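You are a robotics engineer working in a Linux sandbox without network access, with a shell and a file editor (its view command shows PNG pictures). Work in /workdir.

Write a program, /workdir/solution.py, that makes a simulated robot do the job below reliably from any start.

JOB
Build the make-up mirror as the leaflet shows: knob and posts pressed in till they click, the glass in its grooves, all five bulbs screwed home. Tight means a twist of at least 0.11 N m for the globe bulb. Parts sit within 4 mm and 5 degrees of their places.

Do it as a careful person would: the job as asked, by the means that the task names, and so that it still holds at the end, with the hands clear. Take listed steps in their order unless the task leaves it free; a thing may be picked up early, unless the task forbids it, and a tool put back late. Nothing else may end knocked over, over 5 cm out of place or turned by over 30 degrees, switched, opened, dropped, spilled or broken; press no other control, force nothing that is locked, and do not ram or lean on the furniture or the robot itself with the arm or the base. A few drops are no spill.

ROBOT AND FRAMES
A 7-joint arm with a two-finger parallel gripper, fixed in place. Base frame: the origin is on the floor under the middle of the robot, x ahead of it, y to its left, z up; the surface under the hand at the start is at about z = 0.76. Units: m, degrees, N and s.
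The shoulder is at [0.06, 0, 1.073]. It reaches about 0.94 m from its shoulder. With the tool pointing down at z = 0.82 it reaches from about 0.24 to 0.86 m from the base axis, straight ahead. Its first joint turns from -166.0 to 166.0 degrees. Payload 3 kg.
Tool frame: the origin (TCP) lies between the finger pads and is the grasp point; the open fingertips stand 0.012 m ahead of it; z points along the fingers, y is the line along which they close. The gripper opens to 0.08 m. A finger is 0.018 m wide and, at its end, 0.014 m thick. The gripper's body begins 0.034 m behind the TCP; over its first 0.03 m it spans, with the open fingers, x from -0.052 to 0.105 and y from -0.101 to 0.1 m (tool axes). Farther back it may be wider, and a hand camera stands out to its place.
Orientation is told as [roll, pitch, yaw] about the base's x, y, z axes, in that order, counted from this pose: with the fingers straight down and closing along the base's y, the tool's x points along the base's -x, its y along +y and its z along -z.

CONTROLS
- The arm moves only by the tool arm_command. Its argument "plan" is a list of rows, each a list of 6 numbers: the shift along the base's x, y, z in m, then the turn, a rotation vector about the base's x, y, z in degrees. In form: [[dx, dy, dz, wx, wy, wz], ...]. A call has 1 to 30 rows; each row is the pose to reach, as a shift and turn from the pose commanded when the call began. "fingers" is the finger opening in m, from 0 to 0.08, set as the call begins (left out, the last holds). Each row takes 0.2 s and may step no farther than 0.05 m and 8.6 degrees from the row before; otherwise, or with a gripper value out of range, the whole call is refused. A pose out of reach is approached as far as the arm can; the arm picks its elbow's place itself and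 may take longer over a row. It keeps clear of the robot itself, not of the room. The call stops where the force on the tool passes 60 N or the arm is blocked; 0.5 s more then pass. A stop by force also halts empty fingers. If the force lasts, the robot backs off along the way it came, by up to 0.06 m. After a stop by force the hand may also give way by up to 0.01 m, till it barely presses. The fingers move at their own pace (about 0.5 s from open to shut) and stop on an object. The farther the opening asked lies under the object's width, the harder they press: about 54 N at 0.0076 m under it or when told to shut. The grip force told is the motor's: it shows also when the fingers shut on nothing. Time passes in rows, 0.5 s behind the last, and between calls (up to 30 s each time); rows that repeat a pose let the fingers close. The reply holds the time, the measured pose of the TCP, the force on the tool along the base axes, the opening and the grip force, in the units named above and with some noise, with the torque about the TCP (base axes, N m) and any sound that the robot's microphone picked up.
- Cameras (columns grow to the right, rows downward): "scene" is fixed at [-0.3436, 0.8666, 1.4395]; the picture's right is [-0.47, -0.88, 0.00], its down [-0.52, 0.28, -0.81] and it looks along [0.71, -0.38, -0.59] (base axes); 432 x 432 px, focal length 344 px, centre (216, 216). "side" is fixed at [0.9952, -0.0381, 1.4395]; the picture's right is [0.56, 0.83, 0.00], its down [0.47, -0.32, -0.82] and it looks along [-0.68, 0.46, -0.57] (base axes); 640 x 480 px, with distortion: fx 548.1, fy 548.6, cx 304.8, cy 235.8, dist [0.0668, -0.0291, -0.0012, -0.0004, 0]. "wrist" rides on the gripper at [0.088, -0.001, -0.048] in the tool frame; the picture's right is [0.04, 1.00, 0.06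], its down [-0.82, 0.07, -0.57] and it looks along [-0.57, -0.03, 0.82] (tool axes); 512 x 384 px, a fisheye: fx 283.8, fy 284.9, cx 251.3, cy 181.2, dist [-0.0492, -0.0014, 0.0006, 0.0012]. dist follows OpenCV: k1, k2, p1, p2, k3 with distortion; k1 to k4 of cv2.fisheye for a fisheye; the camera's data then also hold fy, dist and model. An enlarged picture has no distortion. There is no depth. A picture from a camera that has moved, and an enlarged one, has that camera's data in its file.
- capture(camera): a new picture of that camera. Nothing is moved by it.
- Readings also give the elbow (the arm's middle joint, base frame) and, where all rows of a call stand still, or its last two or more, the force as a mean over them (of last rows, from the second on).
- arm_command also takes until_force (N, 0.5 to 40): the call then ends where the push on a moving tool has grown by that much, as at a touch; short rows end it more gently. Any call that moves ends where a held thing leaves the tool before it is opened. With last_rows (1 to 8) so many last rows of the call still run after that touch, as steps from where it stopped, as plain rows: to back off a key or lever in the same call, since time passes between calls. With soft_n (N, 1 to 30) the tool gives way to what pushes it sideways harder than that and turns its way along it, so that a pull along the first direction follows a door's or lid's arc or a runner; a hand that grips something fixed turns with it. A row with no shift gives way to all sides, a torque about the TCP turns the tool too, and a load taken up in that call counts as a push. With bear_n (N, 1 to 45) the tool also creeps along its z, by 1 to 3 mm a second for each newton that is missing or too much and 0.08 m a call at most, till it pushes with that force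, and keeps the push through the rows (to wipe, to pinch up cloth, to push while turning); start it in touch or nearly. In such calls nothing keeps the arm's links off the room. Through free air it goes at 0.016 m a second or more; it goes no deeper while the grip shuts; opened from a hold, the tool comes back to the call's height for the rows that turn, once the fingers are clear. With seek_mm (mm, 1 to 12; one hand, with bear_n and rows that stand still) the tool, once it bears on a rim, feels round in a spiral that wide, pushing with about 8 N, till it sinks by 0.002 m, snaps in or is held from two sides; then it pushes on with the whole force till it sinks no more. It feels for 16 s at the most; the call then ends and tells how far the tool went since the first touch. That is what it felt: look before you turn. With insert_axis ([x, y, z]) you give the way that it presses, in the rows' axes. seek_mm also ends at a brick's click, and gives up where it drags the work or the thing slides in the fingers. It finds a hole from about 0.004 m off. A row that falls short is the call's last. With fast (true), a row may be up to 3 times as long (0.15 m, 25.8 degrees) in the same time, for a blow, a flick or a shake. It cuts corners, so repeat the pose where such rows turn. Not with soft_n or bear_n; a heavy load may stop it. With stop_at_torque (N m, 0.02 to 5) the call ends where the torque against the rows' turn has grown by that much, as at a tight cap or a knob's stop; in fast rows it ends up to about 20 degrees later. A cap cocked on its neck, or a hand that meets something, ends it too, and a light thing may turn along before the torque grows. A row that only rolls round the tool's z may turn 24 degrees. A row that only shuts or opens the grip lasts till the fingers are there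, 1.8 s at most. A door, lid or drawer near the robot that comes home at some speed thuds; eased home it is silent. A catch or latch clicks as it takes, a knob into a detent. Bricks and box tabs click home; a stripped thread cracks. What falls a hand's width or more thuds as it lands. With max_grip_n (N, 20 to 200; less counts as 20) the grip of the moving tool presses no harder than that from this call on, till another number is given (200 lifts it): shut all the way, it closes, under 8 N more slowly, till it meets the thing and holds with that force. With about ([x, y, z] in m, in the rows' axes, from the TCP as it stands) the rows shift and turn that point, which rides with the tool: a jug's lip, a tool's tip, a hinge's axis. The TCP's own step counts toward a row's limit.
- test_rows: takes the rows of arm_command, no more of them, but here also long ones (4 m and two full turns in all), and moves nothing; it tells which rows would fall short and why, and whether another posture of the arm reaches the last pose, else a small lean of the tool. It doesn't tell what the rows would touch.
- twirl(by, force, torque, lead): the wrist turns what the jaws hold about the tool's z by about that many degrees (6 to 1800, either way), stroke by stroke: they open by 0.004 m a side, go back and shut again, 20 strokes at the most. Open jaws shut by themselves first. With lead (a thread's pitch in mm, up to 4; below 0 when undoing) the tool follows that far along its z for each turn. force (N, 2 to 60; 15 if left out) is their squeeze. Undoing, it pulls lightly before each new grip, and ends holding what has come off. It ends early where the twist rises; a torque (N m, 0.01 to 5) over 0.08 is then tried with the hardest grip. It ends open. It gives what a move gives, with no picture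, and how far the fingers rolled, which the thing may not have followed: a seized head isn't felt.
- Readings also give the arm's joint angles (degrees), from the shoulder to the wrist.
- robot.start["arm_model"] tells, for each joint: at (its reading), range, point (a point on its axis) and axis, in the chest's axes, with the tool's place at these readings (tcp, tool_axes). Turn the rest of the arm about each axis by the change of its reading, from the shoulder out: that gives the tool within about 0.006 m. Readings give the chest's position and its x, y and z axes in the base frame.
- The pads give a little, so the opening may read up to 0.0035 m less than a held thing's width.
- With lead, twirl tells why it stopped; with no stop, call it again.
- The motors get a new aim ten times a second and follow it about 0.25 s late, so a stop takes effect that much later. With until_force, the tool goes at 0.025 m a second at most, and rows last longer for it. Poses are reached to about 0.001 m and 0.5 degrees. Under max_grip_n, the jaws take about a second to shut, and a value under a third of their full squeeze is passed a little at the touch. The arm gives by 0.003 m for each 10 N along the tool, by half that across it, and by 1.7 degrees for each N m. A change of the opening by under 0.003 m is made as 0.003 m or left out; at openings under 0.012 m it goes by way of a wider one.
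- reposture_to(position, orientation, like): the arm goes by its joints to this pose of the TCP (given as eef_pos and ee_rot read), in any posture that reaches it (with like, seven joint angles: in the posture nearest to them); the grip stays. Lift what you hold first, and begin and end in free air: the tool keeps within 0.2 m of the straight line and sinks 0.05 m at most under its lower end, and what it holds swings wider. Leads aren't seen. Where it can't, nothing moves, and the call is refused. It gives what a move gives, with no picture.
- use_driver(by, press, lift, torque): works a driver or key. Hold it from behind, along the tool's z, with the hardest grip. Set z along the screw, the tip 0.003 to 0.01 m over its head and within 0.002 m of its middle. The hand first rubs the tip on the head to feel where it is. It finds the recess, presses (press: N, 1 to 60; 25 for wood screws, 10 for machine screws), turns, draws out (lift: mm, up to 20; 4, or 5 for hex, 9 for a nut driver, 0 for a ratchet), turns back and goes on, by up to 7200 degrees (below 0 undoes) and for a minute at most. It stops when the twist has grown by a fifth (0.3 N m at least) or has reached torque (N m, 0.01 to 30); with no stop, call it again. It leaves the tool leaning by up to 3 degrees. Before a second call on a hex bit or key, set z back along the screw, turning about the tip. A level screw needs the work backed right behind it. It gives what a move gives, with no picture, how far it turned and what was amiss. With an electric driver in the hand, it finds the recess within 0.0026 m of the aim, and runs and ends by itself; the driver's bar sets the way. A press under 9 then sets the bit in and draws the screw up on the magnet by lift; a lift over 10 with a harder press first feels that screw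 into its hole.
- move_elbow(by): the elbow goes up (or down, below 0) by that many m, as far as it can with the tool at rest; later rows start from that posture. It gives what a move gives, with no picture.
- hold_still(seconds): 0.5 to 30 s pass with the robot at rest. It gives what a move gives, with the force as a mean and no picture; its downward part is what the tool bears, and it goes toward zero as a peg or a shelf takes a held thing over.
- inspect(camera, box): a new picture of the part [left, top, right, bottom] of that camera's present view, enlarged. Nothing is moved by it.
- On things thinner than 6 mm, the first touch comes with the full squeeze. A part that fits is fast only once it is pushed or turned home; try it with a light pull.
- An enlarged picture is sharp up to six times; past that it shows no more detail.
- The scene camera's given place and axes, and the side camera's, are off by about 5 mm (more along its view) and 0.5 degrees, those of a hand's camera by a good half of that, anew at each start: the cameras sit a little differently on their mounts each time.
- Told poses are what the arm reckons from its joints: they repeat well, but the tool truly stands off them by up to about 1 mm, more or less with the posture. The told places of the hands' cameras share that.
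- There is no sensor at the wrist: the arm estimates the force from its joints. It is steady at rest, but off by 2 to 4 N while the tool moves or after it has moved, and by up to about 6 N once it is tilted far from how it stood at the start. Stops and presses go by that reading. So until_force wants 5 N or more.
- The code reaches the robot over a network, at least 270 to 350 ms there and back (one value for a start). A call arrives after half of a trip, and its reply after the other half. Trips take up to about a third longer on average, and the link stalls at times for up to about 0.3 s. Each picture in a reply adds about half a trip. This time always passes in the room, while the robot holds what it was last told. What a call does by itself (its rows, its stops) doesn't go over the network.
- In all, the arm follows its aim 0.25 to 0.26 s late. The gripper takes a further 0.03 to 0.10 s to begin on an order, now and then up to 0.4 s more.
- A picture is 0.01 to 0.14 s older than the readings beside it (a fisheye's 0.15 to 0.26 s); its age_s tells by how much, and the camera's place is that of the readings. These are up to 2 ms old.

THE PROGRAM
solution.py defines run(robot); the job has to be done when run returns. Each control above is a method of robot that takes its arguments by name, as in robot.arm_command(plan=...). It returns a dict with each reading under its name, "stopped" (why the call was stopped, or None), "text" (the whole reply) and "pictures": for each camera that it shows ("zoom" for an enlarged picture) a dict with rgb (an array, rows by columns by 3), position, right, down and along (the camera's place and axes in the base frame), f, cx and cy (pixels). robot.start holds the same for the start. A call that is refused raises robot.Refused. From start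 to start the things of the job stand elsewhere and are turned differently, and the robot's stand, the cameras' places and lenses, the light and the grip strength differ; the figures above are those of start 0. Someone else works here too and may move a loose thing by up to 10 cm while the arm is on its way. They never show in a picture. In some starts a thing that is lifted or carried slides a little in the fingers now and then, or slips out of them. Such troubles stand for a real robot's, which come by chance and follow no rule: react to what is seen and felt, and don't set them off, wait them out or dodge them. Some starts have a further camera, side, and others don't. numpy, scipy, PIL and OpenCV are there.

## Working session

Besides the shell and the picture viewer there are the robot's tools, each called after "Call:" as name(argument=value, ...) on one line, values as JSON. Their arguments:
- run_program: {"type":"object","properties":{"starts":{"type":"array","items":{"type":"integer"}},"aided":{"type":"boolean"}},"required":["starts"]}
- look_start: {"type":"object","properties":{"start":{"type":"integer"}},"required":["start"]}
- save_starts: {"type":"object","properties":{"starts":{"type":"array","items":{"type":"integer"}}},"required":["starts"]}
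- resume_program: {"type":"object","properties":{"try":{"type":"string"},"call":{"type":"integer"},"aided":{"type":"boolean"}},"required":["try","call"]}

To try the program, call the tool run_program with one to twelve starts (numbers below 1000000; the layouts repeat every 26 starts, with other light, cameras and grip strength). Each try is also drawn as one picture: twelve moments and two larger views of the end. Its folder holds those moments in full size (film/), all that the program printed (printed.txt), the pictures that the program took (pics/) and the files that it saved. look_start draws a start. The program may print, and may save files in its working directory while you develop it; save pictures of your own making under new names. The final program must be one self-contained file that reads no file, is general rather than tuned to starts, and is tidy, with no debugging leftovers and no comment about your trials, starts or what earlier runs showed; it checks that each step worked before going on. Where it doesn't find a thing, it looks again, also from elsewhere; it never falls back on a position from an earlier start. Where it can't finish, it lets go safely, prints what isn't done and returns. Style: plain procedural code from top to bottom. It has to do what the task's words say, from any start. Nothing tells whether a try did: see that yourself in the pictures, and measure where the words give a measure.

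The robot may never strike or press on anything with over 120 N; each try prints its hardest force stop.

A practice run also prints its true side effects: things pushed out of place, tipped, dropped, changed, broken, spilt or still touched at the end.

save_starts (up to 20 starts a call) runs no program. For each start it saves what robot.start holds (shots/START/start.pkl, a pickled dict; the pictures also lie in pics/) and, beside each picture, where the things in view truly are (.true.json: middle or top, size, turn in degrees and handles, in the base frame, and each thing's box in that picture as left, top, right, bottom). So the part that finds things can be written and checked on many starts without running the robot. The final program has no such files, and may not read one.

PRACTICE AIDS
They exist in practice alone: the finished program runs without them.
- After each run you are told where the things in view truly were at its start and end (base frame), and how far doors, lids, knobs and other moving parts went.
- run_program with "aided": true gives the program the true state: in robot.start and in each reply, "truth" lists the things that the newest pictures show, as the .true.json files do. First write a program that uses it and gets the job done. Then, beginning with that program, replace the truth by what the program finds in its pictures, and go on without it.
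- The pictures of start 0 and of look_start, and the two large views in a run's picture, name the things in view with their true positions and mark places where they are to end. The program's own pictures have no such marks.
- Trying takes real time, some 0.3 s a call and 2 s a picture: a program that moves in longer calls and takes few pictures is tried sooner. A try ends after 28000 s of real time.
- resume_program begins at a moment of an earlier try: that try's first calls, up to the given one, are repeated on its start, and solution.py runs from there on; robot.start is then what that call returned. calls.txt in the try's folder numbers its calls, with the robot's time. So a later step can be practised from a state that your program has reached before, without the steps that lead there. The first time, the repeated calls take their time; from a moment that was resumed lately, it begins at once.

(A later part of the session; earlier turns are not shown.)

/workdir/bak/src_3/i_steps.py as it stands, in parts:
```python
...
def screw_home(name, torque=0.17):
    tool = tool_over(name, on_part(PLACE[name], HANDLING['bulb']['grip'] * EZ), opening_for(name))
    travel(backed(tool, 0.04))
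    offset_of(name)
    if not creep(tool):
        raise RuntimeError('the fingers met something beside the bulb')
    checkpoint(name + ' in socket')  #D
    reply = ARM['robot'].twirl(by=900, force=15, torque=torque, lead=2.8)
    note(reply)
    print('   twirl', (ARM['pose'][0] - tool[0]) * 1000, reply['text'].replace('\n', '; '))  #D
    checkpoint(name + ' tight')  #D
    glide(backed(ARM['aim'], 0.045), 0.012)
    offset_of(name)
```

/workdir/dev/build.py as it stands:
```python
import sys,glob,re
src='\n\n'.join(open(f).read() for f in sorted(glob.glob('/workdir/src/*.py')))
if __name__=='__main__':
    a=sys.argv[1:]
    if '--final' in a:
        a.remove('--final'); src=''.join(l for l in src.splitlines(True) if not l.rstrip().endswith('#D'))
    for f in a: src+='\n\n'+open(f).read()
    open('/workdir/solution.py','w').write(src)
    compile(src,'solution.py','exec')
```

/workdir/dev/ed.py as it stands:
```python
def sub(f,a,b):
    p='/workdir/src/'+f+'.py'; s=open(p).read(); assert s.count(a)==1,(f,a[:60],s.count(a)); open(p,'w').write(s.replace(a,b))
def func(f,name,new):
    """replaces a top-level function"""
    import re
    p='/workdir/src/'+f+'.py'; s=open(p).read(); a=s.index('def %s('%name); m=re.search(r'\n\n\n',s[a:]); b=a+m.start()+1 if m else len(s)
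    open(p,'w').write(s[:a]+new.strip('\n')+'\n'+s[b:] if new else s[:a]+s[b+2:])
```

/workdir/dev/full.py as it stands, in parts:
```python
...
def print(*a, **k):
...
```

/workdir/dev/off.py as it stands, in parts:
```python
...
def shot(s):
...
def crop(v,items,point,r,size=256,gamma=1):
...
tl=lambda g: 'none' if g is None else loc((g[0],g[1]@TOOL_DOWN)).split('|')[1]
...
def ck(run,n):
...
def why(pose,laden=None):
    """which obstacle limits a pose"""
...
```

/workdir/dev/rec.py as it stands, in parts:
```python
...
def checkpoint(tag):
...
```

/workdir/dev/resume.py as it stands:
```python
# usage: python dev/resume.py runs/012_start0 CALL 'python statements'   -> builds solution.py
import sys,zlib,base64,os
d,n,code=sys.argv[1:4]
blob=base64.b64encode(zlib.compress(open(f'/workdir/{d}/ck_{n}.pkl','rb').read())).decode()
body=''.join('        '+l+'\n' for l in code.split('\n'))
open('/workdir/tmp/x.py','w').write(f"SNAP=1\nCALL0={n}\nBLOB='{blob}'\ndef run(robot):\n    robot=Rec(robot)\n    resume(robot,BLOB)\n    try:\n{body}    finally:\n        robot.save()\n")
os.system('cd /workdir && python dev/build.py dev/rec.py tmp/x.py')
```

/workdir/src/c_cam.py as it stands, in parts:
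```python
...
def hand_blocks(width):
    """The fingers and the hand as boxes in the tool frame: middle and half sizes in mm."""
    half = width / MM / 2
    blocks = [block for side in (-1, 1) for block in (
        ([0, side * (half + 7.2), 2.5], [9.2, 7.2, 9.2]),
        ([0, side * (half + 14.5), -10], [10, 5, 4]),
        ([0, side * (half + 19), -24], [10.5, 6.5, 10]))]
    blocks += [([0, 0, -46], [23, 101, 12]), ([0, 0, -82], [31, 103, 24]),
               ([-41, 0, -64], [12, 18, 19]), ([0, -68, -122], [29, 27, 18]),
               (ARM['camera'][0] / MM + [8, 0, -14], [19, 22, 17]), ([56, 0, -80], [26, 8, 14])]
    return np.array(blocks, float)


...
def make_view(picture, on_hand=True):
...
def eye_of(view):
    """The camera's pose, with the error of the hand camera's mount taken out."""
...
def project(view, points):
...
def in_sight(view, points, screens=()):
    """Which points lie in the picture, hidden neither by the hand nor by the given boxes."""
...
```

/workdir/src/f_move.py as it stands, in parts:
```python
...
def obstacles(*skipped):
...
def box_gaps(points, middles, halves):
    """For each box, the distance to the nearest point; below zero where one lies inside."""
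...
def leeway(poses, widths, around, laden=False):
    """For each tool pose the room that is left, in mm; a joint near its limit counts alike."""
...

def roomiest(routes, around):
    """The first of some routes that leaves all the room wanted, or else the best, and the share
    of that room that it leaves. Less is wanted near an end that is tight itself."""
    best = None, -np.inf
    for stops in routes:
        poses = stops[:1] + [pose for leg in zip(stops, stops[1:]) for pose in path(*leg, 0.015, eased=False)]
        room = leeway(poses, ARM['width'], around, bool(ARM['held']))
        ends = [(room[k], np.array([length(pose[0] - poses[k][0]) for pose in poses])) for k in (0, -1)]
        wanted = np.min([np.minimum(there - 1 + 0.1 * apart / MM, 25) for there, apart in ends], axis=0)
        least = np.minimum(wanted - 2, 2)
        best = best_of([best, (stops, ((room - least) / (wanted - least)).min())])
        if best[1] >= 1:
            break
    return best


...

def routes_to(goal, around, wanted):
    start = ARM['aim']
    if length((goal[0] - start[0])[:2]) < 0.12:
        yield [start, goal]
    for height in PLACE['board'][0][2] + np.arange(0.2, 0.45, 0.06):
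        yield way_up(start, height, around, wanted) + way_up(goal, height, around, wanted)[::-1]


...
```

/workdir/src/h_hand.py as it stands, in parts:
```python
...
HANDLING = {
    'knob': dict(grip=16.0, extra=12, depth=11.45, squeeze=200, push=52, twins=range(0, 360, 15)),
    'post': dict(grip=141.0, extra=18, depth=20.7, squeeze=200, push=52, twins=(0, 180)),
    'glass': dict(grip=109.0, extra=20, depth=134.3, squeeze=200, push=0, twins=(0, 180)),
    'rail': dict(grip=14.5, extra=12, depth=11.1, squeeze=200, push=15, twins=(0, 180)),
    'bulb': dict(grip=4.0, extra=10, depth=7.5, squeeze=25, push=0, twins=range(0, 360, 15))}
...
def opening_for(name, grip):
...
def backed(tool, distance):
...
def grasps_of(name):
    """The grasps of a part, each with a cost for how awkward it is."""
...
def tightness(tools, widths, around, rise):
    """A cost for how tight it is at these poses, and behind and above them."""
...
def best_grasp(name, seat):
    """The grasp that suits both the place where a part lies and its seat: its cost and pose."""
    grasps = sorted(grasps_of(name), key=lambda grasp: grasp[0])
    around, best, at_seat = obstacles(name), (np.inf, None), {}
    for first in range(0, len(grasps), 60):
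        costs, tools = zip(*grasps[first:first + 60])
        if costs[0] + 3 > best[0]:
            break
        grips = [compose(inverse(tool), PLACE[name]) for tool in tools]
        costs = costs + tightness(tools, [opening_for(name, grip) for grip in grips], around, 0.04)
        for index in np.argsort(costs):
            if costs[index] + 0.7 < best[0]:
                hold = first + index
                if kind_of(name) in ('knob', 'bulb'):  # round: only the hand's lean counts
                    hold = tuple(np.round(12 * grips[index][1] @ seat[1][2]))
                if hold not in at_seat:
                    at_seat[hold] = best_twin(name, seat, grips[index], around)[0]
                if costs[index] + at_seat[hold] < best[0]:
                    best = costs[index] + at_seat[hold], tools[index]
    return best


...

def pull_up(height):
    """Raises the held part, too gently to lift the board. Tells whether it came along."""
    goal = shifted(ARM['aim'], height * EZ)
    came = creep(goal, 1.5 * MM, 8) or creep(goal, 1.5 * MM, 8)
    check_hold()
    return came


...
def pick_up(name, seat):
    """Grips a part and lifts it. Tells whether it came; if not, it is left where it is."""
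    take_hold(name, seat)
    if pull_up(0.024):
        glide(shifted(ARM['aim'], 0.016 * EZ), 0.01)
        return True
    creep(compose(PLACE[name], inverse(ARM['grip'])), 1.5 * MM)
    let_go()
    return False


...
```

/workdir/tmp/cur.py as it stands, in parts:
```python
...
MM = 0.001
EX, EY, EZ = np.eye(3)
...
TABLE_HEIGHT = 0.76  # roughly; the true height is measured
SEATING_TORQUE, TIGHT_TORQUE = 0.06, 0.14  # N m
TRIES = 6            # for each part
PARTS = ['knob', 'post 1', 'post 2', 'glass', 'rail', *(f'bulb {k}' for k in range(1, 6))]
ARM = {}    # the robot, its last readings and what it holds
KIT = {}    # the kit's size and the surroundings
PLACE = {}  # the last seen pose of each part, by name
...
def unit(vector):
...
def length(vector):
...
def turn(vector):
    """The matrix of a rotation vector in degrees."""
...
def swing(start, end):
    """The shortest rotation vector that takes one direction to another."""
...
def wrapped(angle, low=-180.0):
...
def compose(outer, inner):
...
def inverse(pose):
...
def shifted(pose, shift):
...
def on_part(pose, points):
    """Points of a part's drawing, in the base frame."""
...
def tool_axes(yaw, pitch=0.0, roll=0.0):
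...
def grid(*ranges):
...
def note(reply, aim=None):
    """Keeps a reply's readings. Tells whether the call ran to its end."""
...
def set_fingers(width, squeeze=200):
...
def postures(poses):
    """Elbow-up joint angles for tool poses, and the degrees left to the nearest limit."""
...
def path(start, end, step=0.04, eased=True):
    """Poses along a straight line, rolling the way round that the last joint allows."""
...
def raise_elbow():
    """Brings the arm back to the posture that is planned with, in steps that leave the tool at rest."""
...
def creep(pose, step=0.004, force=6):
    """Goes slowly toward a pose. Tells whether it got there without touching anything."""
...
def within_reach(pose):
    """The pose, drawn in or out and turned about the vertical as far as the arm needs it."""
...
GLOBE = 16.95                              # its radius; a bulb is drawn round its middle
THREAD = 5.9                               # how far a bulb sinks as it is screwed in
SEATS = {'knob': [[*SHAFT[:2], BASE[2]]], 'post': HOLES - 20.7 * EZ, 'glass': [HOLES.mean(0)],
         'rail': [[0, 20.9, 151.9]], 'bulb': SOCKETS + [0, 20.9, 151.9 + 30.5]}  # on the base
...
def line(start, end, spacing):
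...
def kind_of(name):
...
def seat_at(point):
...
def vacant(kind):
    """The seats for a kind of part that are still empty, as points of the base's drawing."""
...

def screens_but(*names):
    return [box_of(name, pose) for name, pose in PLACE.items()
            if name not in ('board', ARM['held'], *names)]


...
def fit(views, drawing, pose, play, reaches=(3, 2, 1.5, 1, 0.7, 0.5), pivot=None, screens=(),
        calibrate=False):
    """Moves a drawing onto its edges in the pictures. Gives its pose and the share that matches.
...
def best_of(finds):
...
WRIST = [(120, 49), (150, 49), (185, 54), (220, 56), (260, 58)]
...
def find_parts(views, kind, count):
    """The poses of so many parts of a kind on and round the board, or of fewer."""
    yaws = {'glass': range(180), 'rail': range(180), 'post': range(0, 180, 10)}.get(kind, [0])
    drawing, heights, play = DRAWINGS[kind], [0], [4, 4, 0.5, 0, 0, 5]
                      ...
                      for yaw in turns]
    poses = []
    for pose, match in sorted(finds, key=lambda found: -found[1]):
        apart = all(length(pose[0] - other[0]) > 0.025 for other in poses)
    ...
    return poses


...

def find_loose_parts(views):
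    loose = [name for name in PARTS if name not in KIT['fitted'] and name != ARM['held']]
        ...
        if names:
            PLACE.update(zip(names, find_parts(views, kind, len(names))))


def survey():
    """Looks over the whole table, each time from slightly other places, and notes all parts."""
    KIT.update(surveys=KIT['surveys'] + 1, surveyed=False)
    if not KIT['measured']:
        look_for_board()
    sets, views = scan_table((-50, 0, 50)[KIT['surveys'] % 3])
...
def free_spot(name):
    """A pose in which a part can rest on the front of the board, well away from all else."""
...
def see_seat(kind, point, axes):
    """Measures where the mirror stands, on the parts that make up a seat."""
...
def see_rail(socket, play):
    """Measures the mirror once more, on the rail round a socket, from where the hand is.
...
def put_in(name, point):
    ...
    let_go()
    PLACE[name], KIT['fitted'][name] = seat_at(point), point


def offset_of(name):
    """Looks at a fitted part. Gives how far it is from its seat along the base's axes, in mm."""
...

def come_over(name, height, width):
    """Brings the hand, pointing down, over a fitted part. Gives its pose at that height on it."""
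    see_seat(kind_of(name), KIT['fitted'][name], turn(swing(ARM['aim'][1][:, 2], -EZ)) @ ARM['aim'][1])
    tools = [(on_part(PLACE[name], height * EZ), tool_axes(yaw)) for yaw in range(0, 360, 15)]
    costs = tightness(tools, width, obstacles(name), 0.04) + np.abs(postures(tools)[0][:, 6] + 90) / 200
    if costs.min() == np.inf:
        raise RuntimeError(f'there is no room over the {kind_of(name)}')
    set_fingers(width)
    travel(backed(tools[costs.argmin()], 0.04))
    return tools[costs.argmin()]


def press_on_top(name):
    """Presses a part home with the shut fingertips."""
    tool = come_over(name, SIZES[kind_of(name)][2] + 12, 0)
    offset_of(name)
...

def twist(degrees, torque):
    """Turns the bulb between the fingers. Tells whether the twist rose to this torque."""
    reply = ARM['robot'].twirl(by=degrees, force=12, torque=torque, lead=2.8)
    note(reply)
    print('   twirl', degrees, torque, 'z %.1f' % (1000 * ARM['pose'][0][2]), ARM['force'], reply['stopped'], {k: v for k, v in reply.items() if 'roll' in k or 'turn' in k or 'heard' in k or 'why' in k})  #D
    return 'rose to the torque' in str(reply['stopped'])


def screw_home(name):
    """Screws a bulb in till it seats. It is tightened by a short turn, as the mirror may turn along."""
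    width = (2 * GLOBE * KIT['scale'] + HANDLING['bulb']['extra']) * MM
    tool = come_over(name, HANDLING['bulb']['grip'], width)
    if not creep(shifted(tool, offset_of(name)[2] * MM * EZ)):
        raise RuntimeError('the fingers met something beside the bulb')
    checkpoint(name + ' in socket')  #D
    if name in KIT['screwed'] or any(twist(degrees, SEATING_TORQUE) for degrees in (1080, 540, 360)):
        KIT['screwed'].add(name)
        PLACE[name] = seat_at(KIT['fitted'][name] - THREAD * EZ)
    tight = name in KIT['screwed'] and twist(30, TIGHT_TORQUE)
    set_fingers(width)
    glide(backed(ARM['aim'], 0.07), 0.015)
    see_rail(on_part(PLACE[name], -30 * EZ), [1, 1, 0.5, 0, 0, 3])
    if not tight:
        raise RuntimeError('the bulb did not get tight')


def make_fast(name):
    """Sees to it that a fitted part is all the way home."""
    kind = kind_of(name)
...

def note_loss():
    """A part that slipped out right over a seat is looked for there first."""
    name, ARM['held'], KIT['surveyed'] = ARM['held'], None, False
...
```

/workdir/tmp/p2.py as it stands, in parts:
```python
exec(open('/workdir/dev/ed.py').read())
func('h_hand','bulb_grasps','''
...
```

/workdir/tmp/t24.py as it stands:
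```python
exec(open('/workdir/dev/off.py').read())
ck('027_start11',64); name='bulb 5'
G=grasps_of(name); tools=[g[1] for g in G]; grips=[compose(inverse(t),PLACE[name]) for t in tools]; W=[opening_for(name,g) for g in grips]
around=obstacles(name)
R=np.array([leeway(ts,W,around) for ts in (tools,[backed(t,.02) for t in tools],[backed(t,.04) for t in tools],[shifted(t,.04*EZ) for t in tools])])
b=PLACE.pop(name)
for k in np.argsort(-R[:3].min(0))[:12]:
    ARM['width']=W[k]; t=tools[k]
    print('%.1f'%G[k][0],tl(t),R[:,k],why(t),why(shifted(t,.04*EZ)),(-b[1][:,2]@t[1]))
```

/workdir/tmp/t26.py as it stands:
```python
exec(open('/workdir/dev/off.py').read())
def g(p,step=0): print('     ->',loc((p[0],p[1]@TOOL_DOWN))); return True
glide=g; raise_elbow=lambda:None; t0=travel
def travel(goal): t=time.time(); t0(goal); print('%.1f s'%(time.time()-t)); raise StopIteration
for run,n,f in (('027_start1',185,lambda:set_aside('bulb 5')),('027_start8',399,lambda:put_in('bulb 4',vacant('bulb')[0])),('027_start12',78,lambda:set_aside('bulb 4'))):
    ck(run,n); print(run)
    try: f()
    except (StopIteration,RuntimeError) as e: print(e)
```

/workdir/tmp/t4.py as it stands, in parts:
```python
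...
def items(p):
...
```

```bash
cd /workdir && cat > tmp/p3.py <<'EOF'
exec(open('/workdir/dev/ed.py').read())
func('f_move','roomiest','''
def roomiest(routes, around, ends):
    """The first of some routes that leaves all the room wanted, or else the best, and the share
    of that room that it leaves. Less is wanted near the ends, given with their own room."""
    best = None, -np.inf
    for stops in routes:
        poses = [pose for leg in zip(stops, stops[1:]) for pose in path(*leg, 0.015, eased=False)]
        wanted = np.array([min(25, *(room - 1 + 0.1 * length(pose[0] - end[0]) / MM for end, room in ends))
                           for pose in poses])
        least = np.minimum(wanted, min(4, *(room - 1 for _, room in ends))) - 2
        shares = (leeway(poses, ARM['width'], around, bool(ARM['held'])) - least) / (wanted - least)
        best = best_of([best, (stops, shares.min())])
        if best[1] > 0.8:
            break
    return best
''')
func('f_move','way_up','''
def way_up(pose, height, around, ends):
    """The stops from a pose up to a height: straight up, or first aside where something overhangs."""
    rise = height - pose[0][2]
    if rise < 0.01:
        return [pose]
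    starts = [[pose]] + [[pose, shifted(pose, far * turn(yaw * EZ)[:, 0] + min(up, rise) * EZ)]
                         for far, up in ((0.025, 0.04), (0.05, 0.04), (0.07, 0.01)) for yaw in range(0, 360, 30)]
    routes = ([*stops, within_reach((np.r_[stops[-1][0][:2], height], pose[1]))] for stops in starts)
    return roomiest(routes, around, ends)[0]
''')
func('f_move','routes_to','''
def routes_to(goal, around, ends):
    start = ARM['aim']
    if length((goal[0] - start[0])[:2]) < 0.12:
        yield [start, goal]
    for height in PLACE['board'][0][2] + np.arange(0.2, 0.45, 0.06):
        yield way_up(start, height, around, ends) + way_up(goal, height, around, ends)[::-1]
''')
func('f_move','travel','''
def travel(goal):
    """Goes to a pose in free air, straight or over the things in between."""
    around, ends = obstacles(), [ARM['aim'], goal]
    ends = list(zip(ends, leeway(ends, ARM['width'], around, bool(ARM['held']))))
    stops, share = roomiest(routes_to(goal, around, ends), around, ends)
    if share < 0.8 or len(stops) > 4: print('   travel: share %.2f ends %.1f %.1f, %d stops' % (share, ends[0][1], ends[1][1], len(stops)))  #D
    if share < 0:
        raise RuntimeError('there is no clear way')
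    for stop in stops[1:]:
        if not glide(stop):
            raise RuntimeError('the arm was stopped on its way')
        raise_elbow()
''')
sub('h_hand',"for grip in grips], around, 0.04)","for grip in grips], around, LIFT)")
sub('h_hand',"""    if pull_up(0.024):
        glide(shifted(ARM['aim'], 0.016 * EZ), 0.01)
        return True
""","""    if pull_up():
        return True
""")
sub('h_hand',"def pull_up(height):","def pull_up():")
sub('h_hand',"goal = shifted(ARM['aim'], height * EZ)","goal = shifted(ARM['aim'], LIFT * EZ)")
sub('a_head',"TRIES = 6 ","LIFT = 0.026         # takes any part out of its holder\nTRIES = 6 ")

func('j_steps','come_over','''
def come_over(name, height, width):
    """Brings the hand, pointing down and with half a turn in hand, over a fitted part.
    Gives its pose at that height on the part."""
    see_seat(kind_of(name), KIT['fitted'][name], turn(swing(ARM['aim'][1][:, 2], -EZ)) @ ARM['aim'][1])
    tools = [(on_part(PLACE[name], height * EZ), tool_axes(yaw)) for yaw in range(0, 360, 10)]
    costs = tightness(tools, width + 0.008, obstacles(name), 0.04)
    costs += ((postures(tools)[0][:, 6] + 135) / 45) ** 4
    if costs.min() == np.inf:
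        raise RuntimeError(f'there is no room over the {kind_of(name)}')
    set_fingers(width)
    travel(backed(tools[costs.argmin()], 0.04))
    return tools[costs.argmin()]
''')
func('j_steps','twist','''
def twist(degrees, torque):
    """Turns the bulb between the fingers. Tells whether the twist rose to this torque."""
    reply = ARM['robot'].twirl(by=degrees, force=12, torque=torque, lead=PITCH)
    note(reply)
    print('   twirl', degrees, torque, 'z %.1f' % (1000 * ARM['pose'][0][2]), ARM['force'], str(reply['stopped'])[-24:], reply['fingers rolled'], ARM['joints'][6], 'w %.0f t %.0f' % (ARM['width'] * 1000, reply['time_s']), spin_truth())  #D
    if ARM['width'] < GLOBE * MM:
        raise LookupError('the bulb is not between the fingers')
    return 'rose to the torque' in str(reply['stopped'])


def screw_in(tool):
    """Turns a bulb by half turns till it seats. The open fingers would catch on the next bulb,
    so they turn back above it. Tells whether it seated."""
    for _ in range(9):
        if twist(180, SEATING_TORQUE):
            return True
        tool = shifted(tool, -PITCH / 2 * MM * EZ)
        glide(backed(ARM['aim'], 0.04), 0.02)
        travel(backed(tool, 0.04))
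        reach_round(tool)
    return False


def reach_round(tool):
    if not creep(tool, 0.005):
        raise RuntimeError('the fingers met something beside the bulb')
''')
func('j_steps','screw_home','''
def screw_home(name):
    """Screws a bulb in. It is tightened by the shortest turns, as the mirror may turn along."""
    width = (2 * GLOBE * KIT['scale'] + HANDLING['bulb']['extra']) * MM
    tool = come_over(name, HANDLING['bulb']['grip'], width)
    tool = shifted(tool, (offset_of(name)[2] - 1) * MM * EZ)
    reach_round(tool)
    checkpoint(name + ' in socket')  #D
    if name in KIT['screwed'] or screw_in(tool):
        KIT['screwed'].add(name)
        PLACE[name] = seat_at(KIT['fitted'][name] - THREAD * EZ)
    tight = name in KIT['screwed'] and any(twist(6, TIGHT_TORQUE) for _ in range(7))
    glide(backed(ARM['aim'], 0.07), 0.015)
    see_rail(on_part(PLACE[name], -30 * EZ), [1, 1, 0.5, 0, 0, 3])
    if not tight:
        KIT['screwed'].discard(name)
        raise RuntimeError('the bulb did not get tight')
''')
sub('d_parts',"THREAD = 5.9                               # how far a bulb sinks as it is screwed in","THREAD, PITCH = 5.9, 2.6                   # how far a bulb sinks as it is screwed in, and in one turn")
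EOF
python tmp/p3.py; cat >> dev/rec.py <<'EOF'
def spin_truth():
    T=ARM['robot'].log[-1][2].get('truth') or []
    r=[t for t in T if t['name'].endswith('rail')]; b=[t for t in T if t['name'].endswith('bulb')]
    if not (r and b): return ''
    b=min(b,key=lambda t:length(t['centre']-ARM['pose'][0]))
    return 'rail %d rel %d off %s'%(r[0]['yaw'],wrapped(b['yaw']-r[0]['yaw']),np.round((b['centre']-ARM['pose'][0])*1000))
EOF
cat > tmp/t27.py <<'EOF'
exec(open('/workdir/dev/off.py').read())
ck('027_start11',64)
for name in ('bulb 5','bulb 4'):
    t=time.time(); c,g=best_grasp(name,free_spot(name)); print(c,tl(g),time.time()-t)
EOF
python tmp/t27.py; python tmp/t26.py
python dev/resume.py runs/027_start10 351 "glide(backed(ARM['aim'],0.05),0.01)
make_fast('bulb 4')"
```

```text
inf none 11.330619096755981
9.224057779717642  -8.7 11.1 -97.5) 1.1993160247802734
027_start1
   setting aside bulb 5 (271.5 175.1 11.7 | 3.5 -72.8 -177.5) to (-119.8 -135.5 17.0 | 3.4 -70.9 -177.5)
     -> (269.5 172.8 258.9 | 24.7 -19.4 -144.8)
     -> (-118.7 -132.6 258.9 | -28.2 10.7 49.7)
     -> (-118.7 -132.6 42.0 | -28.2 10.7 49.7)
0.4 s

027_start8
     -> (111.4 181.5 93.9 | -3.9 39.8 5.9)
     -> (111.4 181.5 204.5 | -3.9 39.8 5.9)
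     -> (0.8 22.7 320.9 | 0.0 0.0 143.5)
1.3 s

027_start12
   setting aside bulb 4 (-13.2 133.8 11.7 | -57.3 -43.1 125.3) to (-119.5 -122.8 16.9 | -56.7 -42.7 125.3)
   travel: share 1.21 ends 4.4 30.0, 5 stops
     -> (-27.0 85.2 92.1 | 9.8 1.3 96.6)
     -> (-27.0 85.2 200.7 | 9.8 1.3 96.6)
     -> (-119.1 -122.9 200.7 | 6.0 8.6 141.4)
     -> (-119.1 -122.9 37.0 | 6.0 8.6 141.4)
1.2 s
```

Call:
resume_program(try="027_start10", call=351, aided=true)

```text
start 10: the program ran to its end; ended at 912 s after 53 calls; force stops 0; side effects: none; picture: runs/029_start10/film.png
truly, at the start (base frame, m): mirror base middle [0.362, 0.486, 0.776], turned -45.0 degrees; mirror glass middle [0.107, 0.607, 0.815], turned -119.0 degrees; bulb rail middle [0.439, 0.209, 0.774], turned -45.0 degrees; dimmer knob middle [0.054, 0.577, 0.765], turned 60.0 degrees; grooved post middle [0.264, 0.63, 0.832], turned 135.0 degrees; grooved post middle [0.505, 0.387, 0.832], turned 135.0 degrees; globe bulb middle [0.452, 0.108, 0.766], turned 6.0 degrees; globe bulb middle [0.504, 0.275, 0.786], turned -45.0 degrees; globe bulb middle [0.185, 0.405, 0.77], turned 137.0 degrees; globe bulb middle [0.675, 0.275, 0.77], turned 23.0 degrees; globe bulb middle [0.597, 0.368, 0.77], turned -174.0 degrees; teal work board middle [0.328, 0.453, 0.765], turned -45.0 degrees; face wash tube cap middle [0.696, 0.195, 0.783], turned 133.0 degrees; face wash tube middle [0.756, 0.251, 0.767], turned 133.0 degrees
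truly, at the end (base frame, m): mirror base middle [0.357, 0.484, 0.776], turned -49.0 degrees; mirror glass middle [0.372, 0.498, 0.843], turned -49.0 degrees; bulb rail middle [0.372, 0.498, 0.922], turned -49.0 degrees; dimmer knob middle [0.334, 0.464, 0.793], turned 84.0 degrees; grooved post middle [0.315, 0.564, 0.84], turned 131.0 degrees; grooved post middle [0.43, 0.43, 0.84], turned -49.0 degrees; globe bulb middle [0.452, 0.108, 0.766], turned 6.0 degrees; globe bulb middle [0.3, 0.582, 0.954], turned 44.0 degrees; globe bulb middle [0.185, 0.405, 0.77], turned 137.0 degrees; globe bulb middle [0.675, 0.275, 0.77], turned 23.0 degrees; globe bulb middle [0.597, 0.368, 0.77], turned -174.0 degrees; make-up mirror leaflet middle [0.531, 0.743, 1.043], turned -57.0 degrees; teal work board middle [0.328, 0.453, 0.765], turned -45.0 degrees; upper vanity chest drawer middle [0.534, 0.746, 0.856], slid to 0.0 (shut 0.0, open 0.15); lower vanity chest drawer middle [0.534, 0.746, 0.785], slid to 0.0 (shut 0.0, open 0.15); vanity chest middle [0.559, 0.762, 0.936], turned 33.0 degrees
truly, parts that move: upper vanity chest drawer slides from 0 (shut) to 150 (open) mm: 0 at the start, 0 to 0 on the way, 0 at the end; lower vanity chest drawer slides from 0 (shut) to 150 (open) mm: 0 at the start, 0 to 0 on the way, 0 at the end; swing mirror turns from -15 (shut) to 18 (open) degrees: 0 at the start, 0 to 0 on the way, 0 at the end
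resumed; pose off [ 0.  -0.2 -0.1]
   seat: rail (0.3 0.2 0.2 | 0.0 0.0 -0.0) 0.87
   offset bulb 4 (0.3 0.1 1.9 | -0.2 0.2 0.0) 0.93 truth-est [-1.2 -0.7 -1.2] tilt 0/0
== bulb 4 in socket: call 361, t 737, real 14
   twirl 180 0.06 z 974.4 [ 0.5  0.5 -0.2] None 180.0 58.5 w 49 t 747 rail -46 rel 163 off [ -1.   1. -15.]
   twirl 180 0.06 z 972.9 [ 1.  -0.4  0.8] None 180.0 58.6 w 49 t 773 rail -46 rel -17 off [ -1.   0. -15.]
   twirl 180 0.06 z 971.6 [ 1.8 -0.2  1.5] None 180.0 58.6 w 49 t 798 rail -46 rel 163 off [ -0.   0. -15.]
   twirl 180 0.06 z 970.6 [1.4 0.  2.2] None 180.0 59.2 w 49 t 824 rail -46 rel -17 off [  1.   0. -15.]
   twirl 180 0.06 z 968.8 [ 1.1 -0.4  0.8] None 180.0 58.9 w 49 t 851 rail -46 rel 163 off [ -1.   0. -15.]
   twirl 180 0.06 z 968.4 [ 0.1 -0.9  0.3]  to the torque asked for 42.0 -104.3 w 49 t 882 rail -45 rel 105 off [ -1.   0. -14.]
   twirl 6 0.14 z 968.4 [ 0.4 -0.9  2.7] None 6.0 -98.5 w 49 t 887 rail -46 rel 100 off [ -1.   0. -14.]
   twirl 6 0.14 z 968.3 [1.  1.4 1.9] None 6.0 -92.9 w 49 t 893 rail -46 rel 94 off [ -1.   0. -14.]
   twirl 6 0.14 z 968.4 [0.6 0.7 0.1]  to the torque asked for 0.0 -87.9 w 49 t 907 rail -49 rel 93 off [  1.  -0. -14.]
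   rail (0.2 -6.4 0.5 | 0.0 0.0 -3.8) 0.94
   offset bulb 4 (0.5 -0.0 1.1 | -0.1 0.8 0.0) 0.87 truth-est [-0.1 -0.  -1.7] tilt 0/1
== bulb 4 fast: call 404, t 909, real 174
```

```bash
cd /workdir && cat > tmp/p4.py <<'EOF'
exec(open('/workdir/dev/ed.py').read())
func('j_steps','come_over','''
def come_over(name, height, width, yaws):
    """Brings the hand, pointing down and turned by one of these angles against the mirror, over a
    fitted part. Gives its pose at that height on the part."""
    see_seat(kind_of(name), KIT['fitted'][name], turn(swing(ARM['aim'][1][:, 2], -EZ)) @ ARM['aim'][1])
    tools = [(on_part(PLACE[name], height * EZ), PLACE['base'][1] @ tool_axes(yaw)) for yaw in yaws]
    costs = tightness(tools, width, obstacles(name), 0.04) + np.abs(postures(tools)[0][:, 6] + 100) / 50
    if costs.min() == np.inf:
        raise RuntimeError(f'there is no room over the {kind_of(name)}')
    set_fingers(width)
    travel(backed(tools[costs.argmin()], 0.04))
    return tools[costs.argmin()]
''')
sub('j_steps',"SIZES[kind_of(name)][2] + 12, 0)","SIZES[kind_of(name)][2] + 12, 0, range(0, 360, 15))")
func('j_steps','reach_round','')
func('j_steps','screw_in','''
def screw_in(tool):
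    """Turns a bulb stroke by stroke, each from this pose. Tells whether it seated."""
    for _ in range(14):
        if twist(STROKE, SEATING_TORQUE):
            return True
        tool = shifted(tool, -PITCH * STROKE / 360 * MM * EZ)
        glide(tool)
    return False
''')
sub('j_steps',"HANDLING['bulb']['grip'], width)","HANDLING['bulb']['grip'], width, (STROKE / 2, STROKE / 2 + 180))")
sub('j_steps',"    reach_round(tool)\n","""    if not creep(tool):
        raise RuntimeError('the fingers met something beside the bulb')
""")
sub('a_head',"SEATING_TORQUE, TIGHT_TORQUE = 0.06, 0.14  # N m\n","SEATING_TORQUE, TIGHT_TORQUE = 0.06, 0.135  # N m\nSTROKE = 108         # degrees; in a wider turn the open fingers would catch on the next bulb\n")
EOF
python tmp/p4.py; sed -i 's/shifted(t,.04\*EZ)/shifted(t,LIFT*EZ)/g; s/np.argsort(-R\[:3\].min(0))/np.argsort(-R.min(0))/' tmp/t24.py; python tmp/t24.py
```

```text
16.0  12.8 -17.2 104.3) [-0.22  7.44  4.49  1.86] ('room', -17.7, 'slack 42') ('room', 1.9, 'slack 45') [ 0.62 -0.62  0.48]
21.2  3.0 -2.6 -41.3) [-0.22 -0.13 -0.05 -0.38] ('room', -0.2, 'slack 3') ('room', -0.4, 'slack 3') [-0.89  0.28  0.34]
20.0  3.0 -2.6 -41.3) [-0.24 -0.14 -0.06 -0.39] ('room', -0.2, 'slack 3') ('room', -0.4, 'slack 3') [-0.89  0.28  0.34]
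18.8  3.0 -2.6 -41.3) [-0.25 -0.16 -0.07 -0.4 ] ('room', -0.3, 'slack 3') ('room', -0.4, 'slack 3') [-0.89  0.28  0.34]
18.1  3.2 3.1 70.8) [ 1.02  1.3  -0.1  -0.52] ('room', 1.0, 'slack 44') ('room', -0.5, 'slack 47') [ 0.06 -0.97  0.25]
22.0  12.6 4.6 -6.9) [-0.58 -0.58 -0.57 -0.59] ('room', -0.6, 'slack 3') ('room', -0.6, 'slack 3') [-0.94 -0.3   0.17]
20.8  12.6 4.6 -6.9) [-0.58 -0.58 -0.57 -0.59] ('room', -0.6, 'slack 3') ('room', -0.6, 'slack 3') [-0.94 -0.3   0.17]
19.6  12.6 4.6 -6.9) [-0.59 -0.58 -0.57 -0.59] ('room', -0.6, 'slack 3') ('room', -0.6, 'slack 3') [-0.94 -0.3   0.17]
18.1  5.1 2.5 70.9) [ 0.01  1.18  1.18 -0.63] ('room', 0.0, 'slack 44') ('room', -0.6, 'slack 47') [ 0.07 -0.97  0.25]
22.7  16.1 8.9 -48.9) [-0.19 -0.54 -0.9  -0.04] ('room', -0.2, 'slack 3') ('room', -0.0, 'slack 3') [-0.91  0.41  0.07]
18.1  7.0 1.8 70.9) [-0.98  1.06  1.06 -0.75] ('room', -1.0, 'slack 45') ('room', -0.7, 'slack 48') [ 0.08 -0.96  0.25]
14.8  12.8 -17.2 104.3) [-1.16  7.27  4.68  1.86] ('room', -26.9, 'slack 42') ('room', 1.9, 'slack 45') [ 0.62 -0.62  0.48]
```

```bash
cd /workdir && cat > tmp/t28.py <<'EOF'
exec(open('/workdir/dev/off.py').read())
ims=[]
for s in range(19):
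    try: stt=shot(s)
    except Exception: continue
    print(s,ARM['camera'][0]*1000,ARM['camera'][1][:,2],end=' | ')
    for c,p in stt['pictures'].items():
        if c=='wrist': continue
        v=make_view(p,False); T=ARM['pose']; mid=compose(T,ARM['camera'])[0]
        if not in_sight(v,mid): continue
        d=unit(mid-eye_of(v)[0])@T[1]
        u=project(v,mid); h=v['focal'][0]*.07/length(mid-eye_of(v)[0]); k=150/h
        im=crop(v,[],mid,.07,300,gamma=.6)[::-1,::-1].copy()
        for m,hf in ((ARM['camera'][0]/MM+[4,0,-7],[10,16,8]),(ARM['camera'][0]/MM+[8,0,-21],[19,16,12])):
            C=grid(*[[-1,1]]*3).reshape(-1,3); Q=(project(v,T[0]+(m+C*hf)*MM@T[1].T)-u)*k+150
            for i in range(8):
                for j in range(i):
                    if abs(C[i]-C[j]).sum()==2: cv2.line(im,tuple(map(int,Q[i])),tuple(map(int,Q[j])),(0,0,255))
        ims.append((abs(d[1])-.5*max(0,d[0]),im))
ims=[i for h,i in sorted(ims,key=lambda x:-x[0])[:10]]
cv2.imwrite('/workdir/tmp/m.png',np.vstack([np.hstack(ims[:5]),np.hstack(ims[5:10])]))
EOF
python tmp/t28.py
```

```text
0 [ 88.39  -2.25 -46.55] [-0.57 -0.03  0.82] | 1 [ 92.1  -1.8 -47.2] [-0.6   0.02  0.8 ] | 2 [ 89.5  -3.7 -52.6] [-0.6  -0.02  0.8 ] | 3 [ 94.     0.76 -52.6 ] [-0.56  0.03  0.83] | 4 [ 84.41  -5.4  -46.23] [-0.54  0.03  0.84] | 5 [ 83.7   2.6 -47.9] [-0.6   0.02  0.8 ] | 6 [ 83.9   -0.75 -49.3 ] [-0.63 -0.05  0.77] | 7 [ 82.7  -6.7 -46.2] [-0.63 -0.04  0.78] | 8 [ 90.5   1.9 -52.5] [-0.61  0.01  0.79] | 9 [ 91.9  -0.1 -49.2] [-0.51  0.06  0.86] | 10 [ 83.62  -2.5  -47.15] [-0.57  0.02  0.82] | 11 [ 87.4    1.65 -51.1 ] [-0.6  -0.06  0.8 ] | 12 [ 89.81   2.4  -52.06] [-0.58  0.06  0.81] | 13 [ 83.3   1.8 -47.1] [-0.56  0.02  0.83] | 14 [ 86.2  -0.1 -47.3] [-0.55 -0.03  0.84] | 15 [ 93.   -3.9 -49.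 ] [-0.54  0.03  0.84] | 16 [ 88.5   2.4 -48.3] [-0.59 -0.06  0.8 ] | 17 [ 91.7  -1.9 -47.3] [-0.61 -0.03  0.79] | 18 [ 91.   -4.4 -46.8] [-0.58  0.06  0.81] | 
```

View /workdir/tmp/m.png

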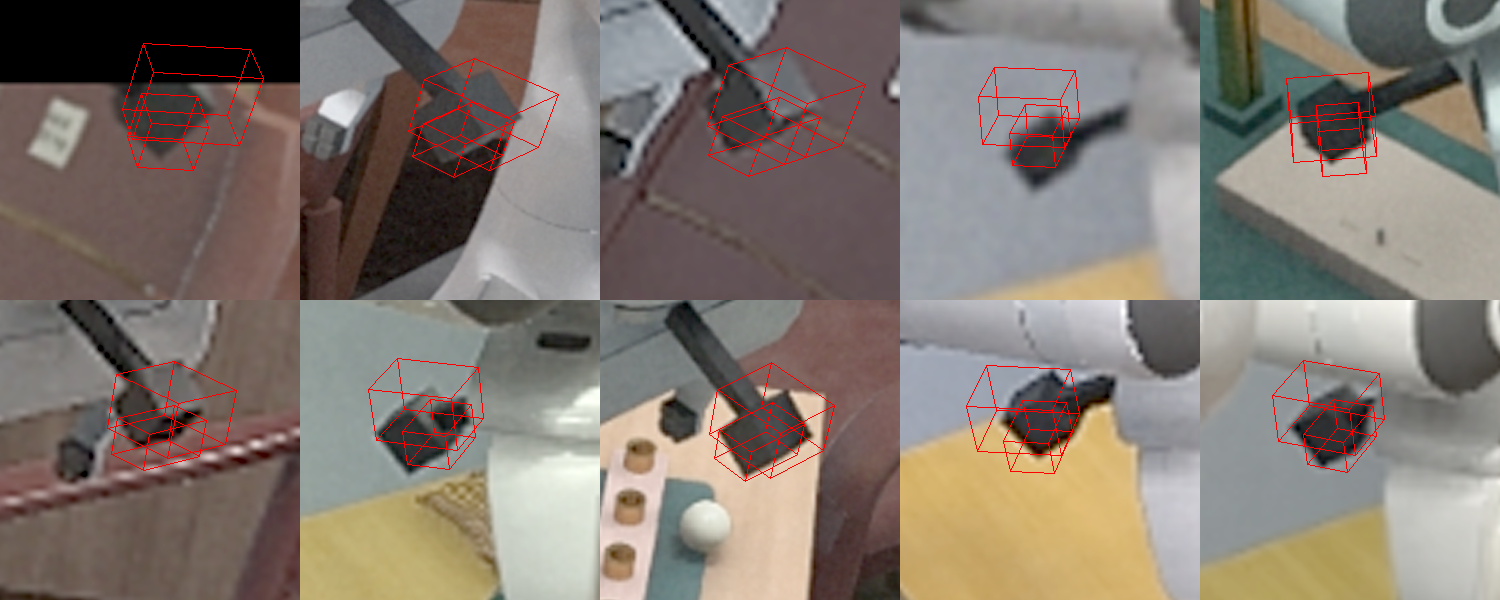

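```bash
cd /workdir && cat > tmp/p5.py <<'EOF'
exec(open('/workdir/dev/ed.py').read())
sub('c_cam',"""               (ARM['camera'][0] / MM + [8, 0, -14], [19, 22, 17]), ([56, 0, -80], [26, 8, 14])]
""","""               ([56, 0, -80], [26, 8, 14]), (ARM['camera'][0] / MM + [3, 0, -7], [10, 18, 8]),
               (ARM['camera'][0] / MM + [7, 0, -19], [19, 18, 12])]
""")
sub('g_find',"""    poses = []
    for pose, match in sorted(finds""","""    for point in vacant(kind) * (kind == next_step()):
        finds.append(fit(views, drawing, seat_at(point), [1] * 6, (4, 3, 2, 1.5), screens=screens))
    poses = []
    for pose, match in sorted(finds""")
sub('g_find','"""The poses of so many parts of a kind on and round the board, or of fewer."""','"""The poses of so many parts of a kind on and round the board or in open seats, or of fewer."""')
sub('g_find',"""            PLACE.update(zip(names, find_parts(views, kind, len(names))))


def survey""","""            PLACE.update(zip(names, find_parts(views, kind, len(names))))
    for name in loose_parts():
        for point in vacant(kind_of(name)):
            if length(PLACE[name][0] - seat_at(point)[0]) < 8 * MM:
                note_fitted(name, point)


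def survey""")
func('i_room','loose_parts','')
sub('d_parts',"def screens_but(",'''def next_step():
    return next((kind for kind in SEATS if vacant(kind)), None)


def note_fitted(name, point):
    PLACE[name], KIT['fitted'][name] = seat_at(point), point


def loose_parts(kind=''):
    return [name for name in PARTS if name.startswith(kind) and name in PLACE and name not in KIT['fitted']]


def screens_but(''')
sub('j_steps',"    PLACE[name], KIT['fitted'][name] = seat_at(point), point\n","    note_fitted(name, point)\n")
func('k_run','note_loss','')
sub('k_run',"        note_loss()\n","        ARM['held'], KIT['surveyed'] = None, False\n")
EOF
python tmp/p5.py; python tmp/t24.py | head -5; python tmp/t27.py; cat tmp/t7.py
```

```text
16.0  12.8 -17.2 104.3) [-0.22  7.44  4.49  1.86] ('room', -17.7, 'slack 42') ('room', 1.9, 'slack 45') [ 0.62 -0.62  0.48]
21.2  3.0 -2.6 -41.3) [-0.22 -0.13 -0.05 -0.38] ('room', -0.2, 'slack 3') ('room', -0.4, 'slack 3') [-0.89  0.28  0.34]
20.0  3.0 -2.6 -41.3) [-0.24 -0.14 -0.06 -0.39] ('room', -0.2, 'slack 3') ('room', -0.4, 'slack 3') [-0.89  0.28  0.34]
18.8  3.0 -2.6 -41.3) [-0.25 -0.16 -0.07 -0.4 ] ('room', -0.3, 'slack 3') ('room', -0.4, 'slack 3') [-0.89  0.28  0.34]
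18.1  3.2 3.1 70.8) [ 1.02  1.3  -0.1  -0.52] ('room', 1.0, 'slack 44') ('room', -0.5, 'slack 47') [ 0.06 -0.97  0.25]
inf none 12.471894264221191
9.224057779717642  -8.7 11.1 -97.5) 1.3393452167510986
exec(open('/workdir/dev/off.py').read())
def set_aside(name):
    clipping = name == 'glass' and not between_clips() and (ARM['held'] or not KIT['clipped'])
    f=clips_pose() if clipping else free_spot(name); print('[%s %s %.0f]'%('clip' if clipping else 'aside',name,best_grasp(name,f)[0]),end=' '); PLACE[name]=f
    if name=='glass': KIT['clipped']=clipping
def put_in(name,point):
    print('%s %.0f;'%(name,best_grasp(name,seat_at(point))[0]),end=' '); PLACE[name],KIT['fitted'][name]=seat_at(point),point
def make_fast(name): KIT['fast'].add(name)
for n in map(int,sys.argv[1:]):
    st(n); KIT.update(fitted={'base':np.zeros(3)},fast={'base'},surveyed=True,clipped=False); t=time.time(); print(n,loc(PLACE['knob'],clips_pose()),end=': ')
    try: build()
    except RuntimeError as e: print(e)
    print('%.0fs'%(time.time()-t),flush=True)
```

```bash
cd /workdir && cat > tmp/t29.py <<'EOF'
exec(open('/workdir/dev/off.py').read())
ck('027_start11',64); name='bulb 5'
G=[g for g in grasps_of(name) if (-PLACE[name][1][:,2]@g[1][1])[1]<-.85]; tools=[g[1] for g in G]; grips=[compose(inverse(t),PLACE[name]) for t in tools]; W=[opening_for(name,g) for g in grips]
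around=obstacles(name)
R=np.array([leeway(ts,W,around) for ts in (tools,[backed(t,.02) for t in tools],[backed(t,.04) for t in tools],[shifted(t,LIFT*EZ) for t in tools])])
b=PLACE.pop(name)
for k in np.argsort(-R[:3].min(0))[:8]:
    ARM['width']=W[k]; t=tools[k]; u=shifted(t,LIFT*EZ); P=(KIT['room']-u[0])@u[1]*1000
    m,h=hand_blocks(W[k]).swapaxes(0,1)
    print('%.1f'%G[k][0],tl(t),R[:,k],why(t),box_gaps(P,m,h)[6:],[ round(np.linalg.norm(P+z*EZ,axis=1).min()-r,1) for z,r in WRIST])
EOF
python tmp/t29.py | sed 's/np.float64//g'
```

```text
10.1  9.8 -2.1 77.7) [ 5.56  0.79  0.79 -3.73] ('board', 5.6, 'slack 45') [ 31.41  21.44   0.27  43.15  83.46 125.94 124.56] [(18.8), (27.8), (44.4), (62.2), (81.6)]
18.1  5.1 2.5 70.9) [ 0.01  1.18  1.18 -0.63] ('room', 0.0, 'slack 44') [ 23.12   8.5    3.37  38.26  74.6  120.57 118.4 ] [(7.4), (16.2), (27.1), (45.6), (54.3)]
18.1  3.2 3.1 70.8) [ 1.02  1.3  -0.1  -0.52] ('room', 1.0, 'slack 44') [ 21.55   6.44   3.48  34.03  71.99 119.77 115.72] [(3.4), (12.0), (21.3), (40.2), (45.1)]
18.1  7.0 1.8 70.9) [-0.98  1.06  1.06 -0.75] ('room', -1.0, 'slack 45') [ 24.84  11.83   3.25  42.41  77.16 121.35 120.05] [(11.5), (20.5), (32.9), (51.2), (63.4)]
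18.7  1.1 11.9 84.7) [-0.57 -0.77 -1.11 -1.17] ('board', -20.9, 'slack 44') [ 24.01  11.17   2.45   9.31  74.09 122.84 117.68] [(-1.2), (7.6), (14.0), (25.2), (36.4)]
17.7  3.0 20.2 70.0) [-1.35 -0.17 -0.26 -3.1 ] ('board', -45.1, 'slack 44') [ 11.16   0.9   10.99  27.41  72.03 115.11 110.21] [(1.3), (4.1), (12.5), (24.0), (39.0)]
9.7  9.3 -3.8 67.7) [ 0.33 -1.52 -1.52 -3.33] ('board', 0.3, 'slack 45') [ 21.92  11.77   0.67  50.82  80.35 120.45 119.22] [(17.1), (26.2), (43.1), (61.2), (81.3)]
11.3  0.0 0.0 87.7) [-1.64 -1.63 -0.33 -1.58] ('room', -1.6, 'slack 42') [ 25.49  10.57  -9.01  10.48  72.85 123.5  118.25] [(-1.6), (5.6), (15.9), (33.3), (37.0)]
```

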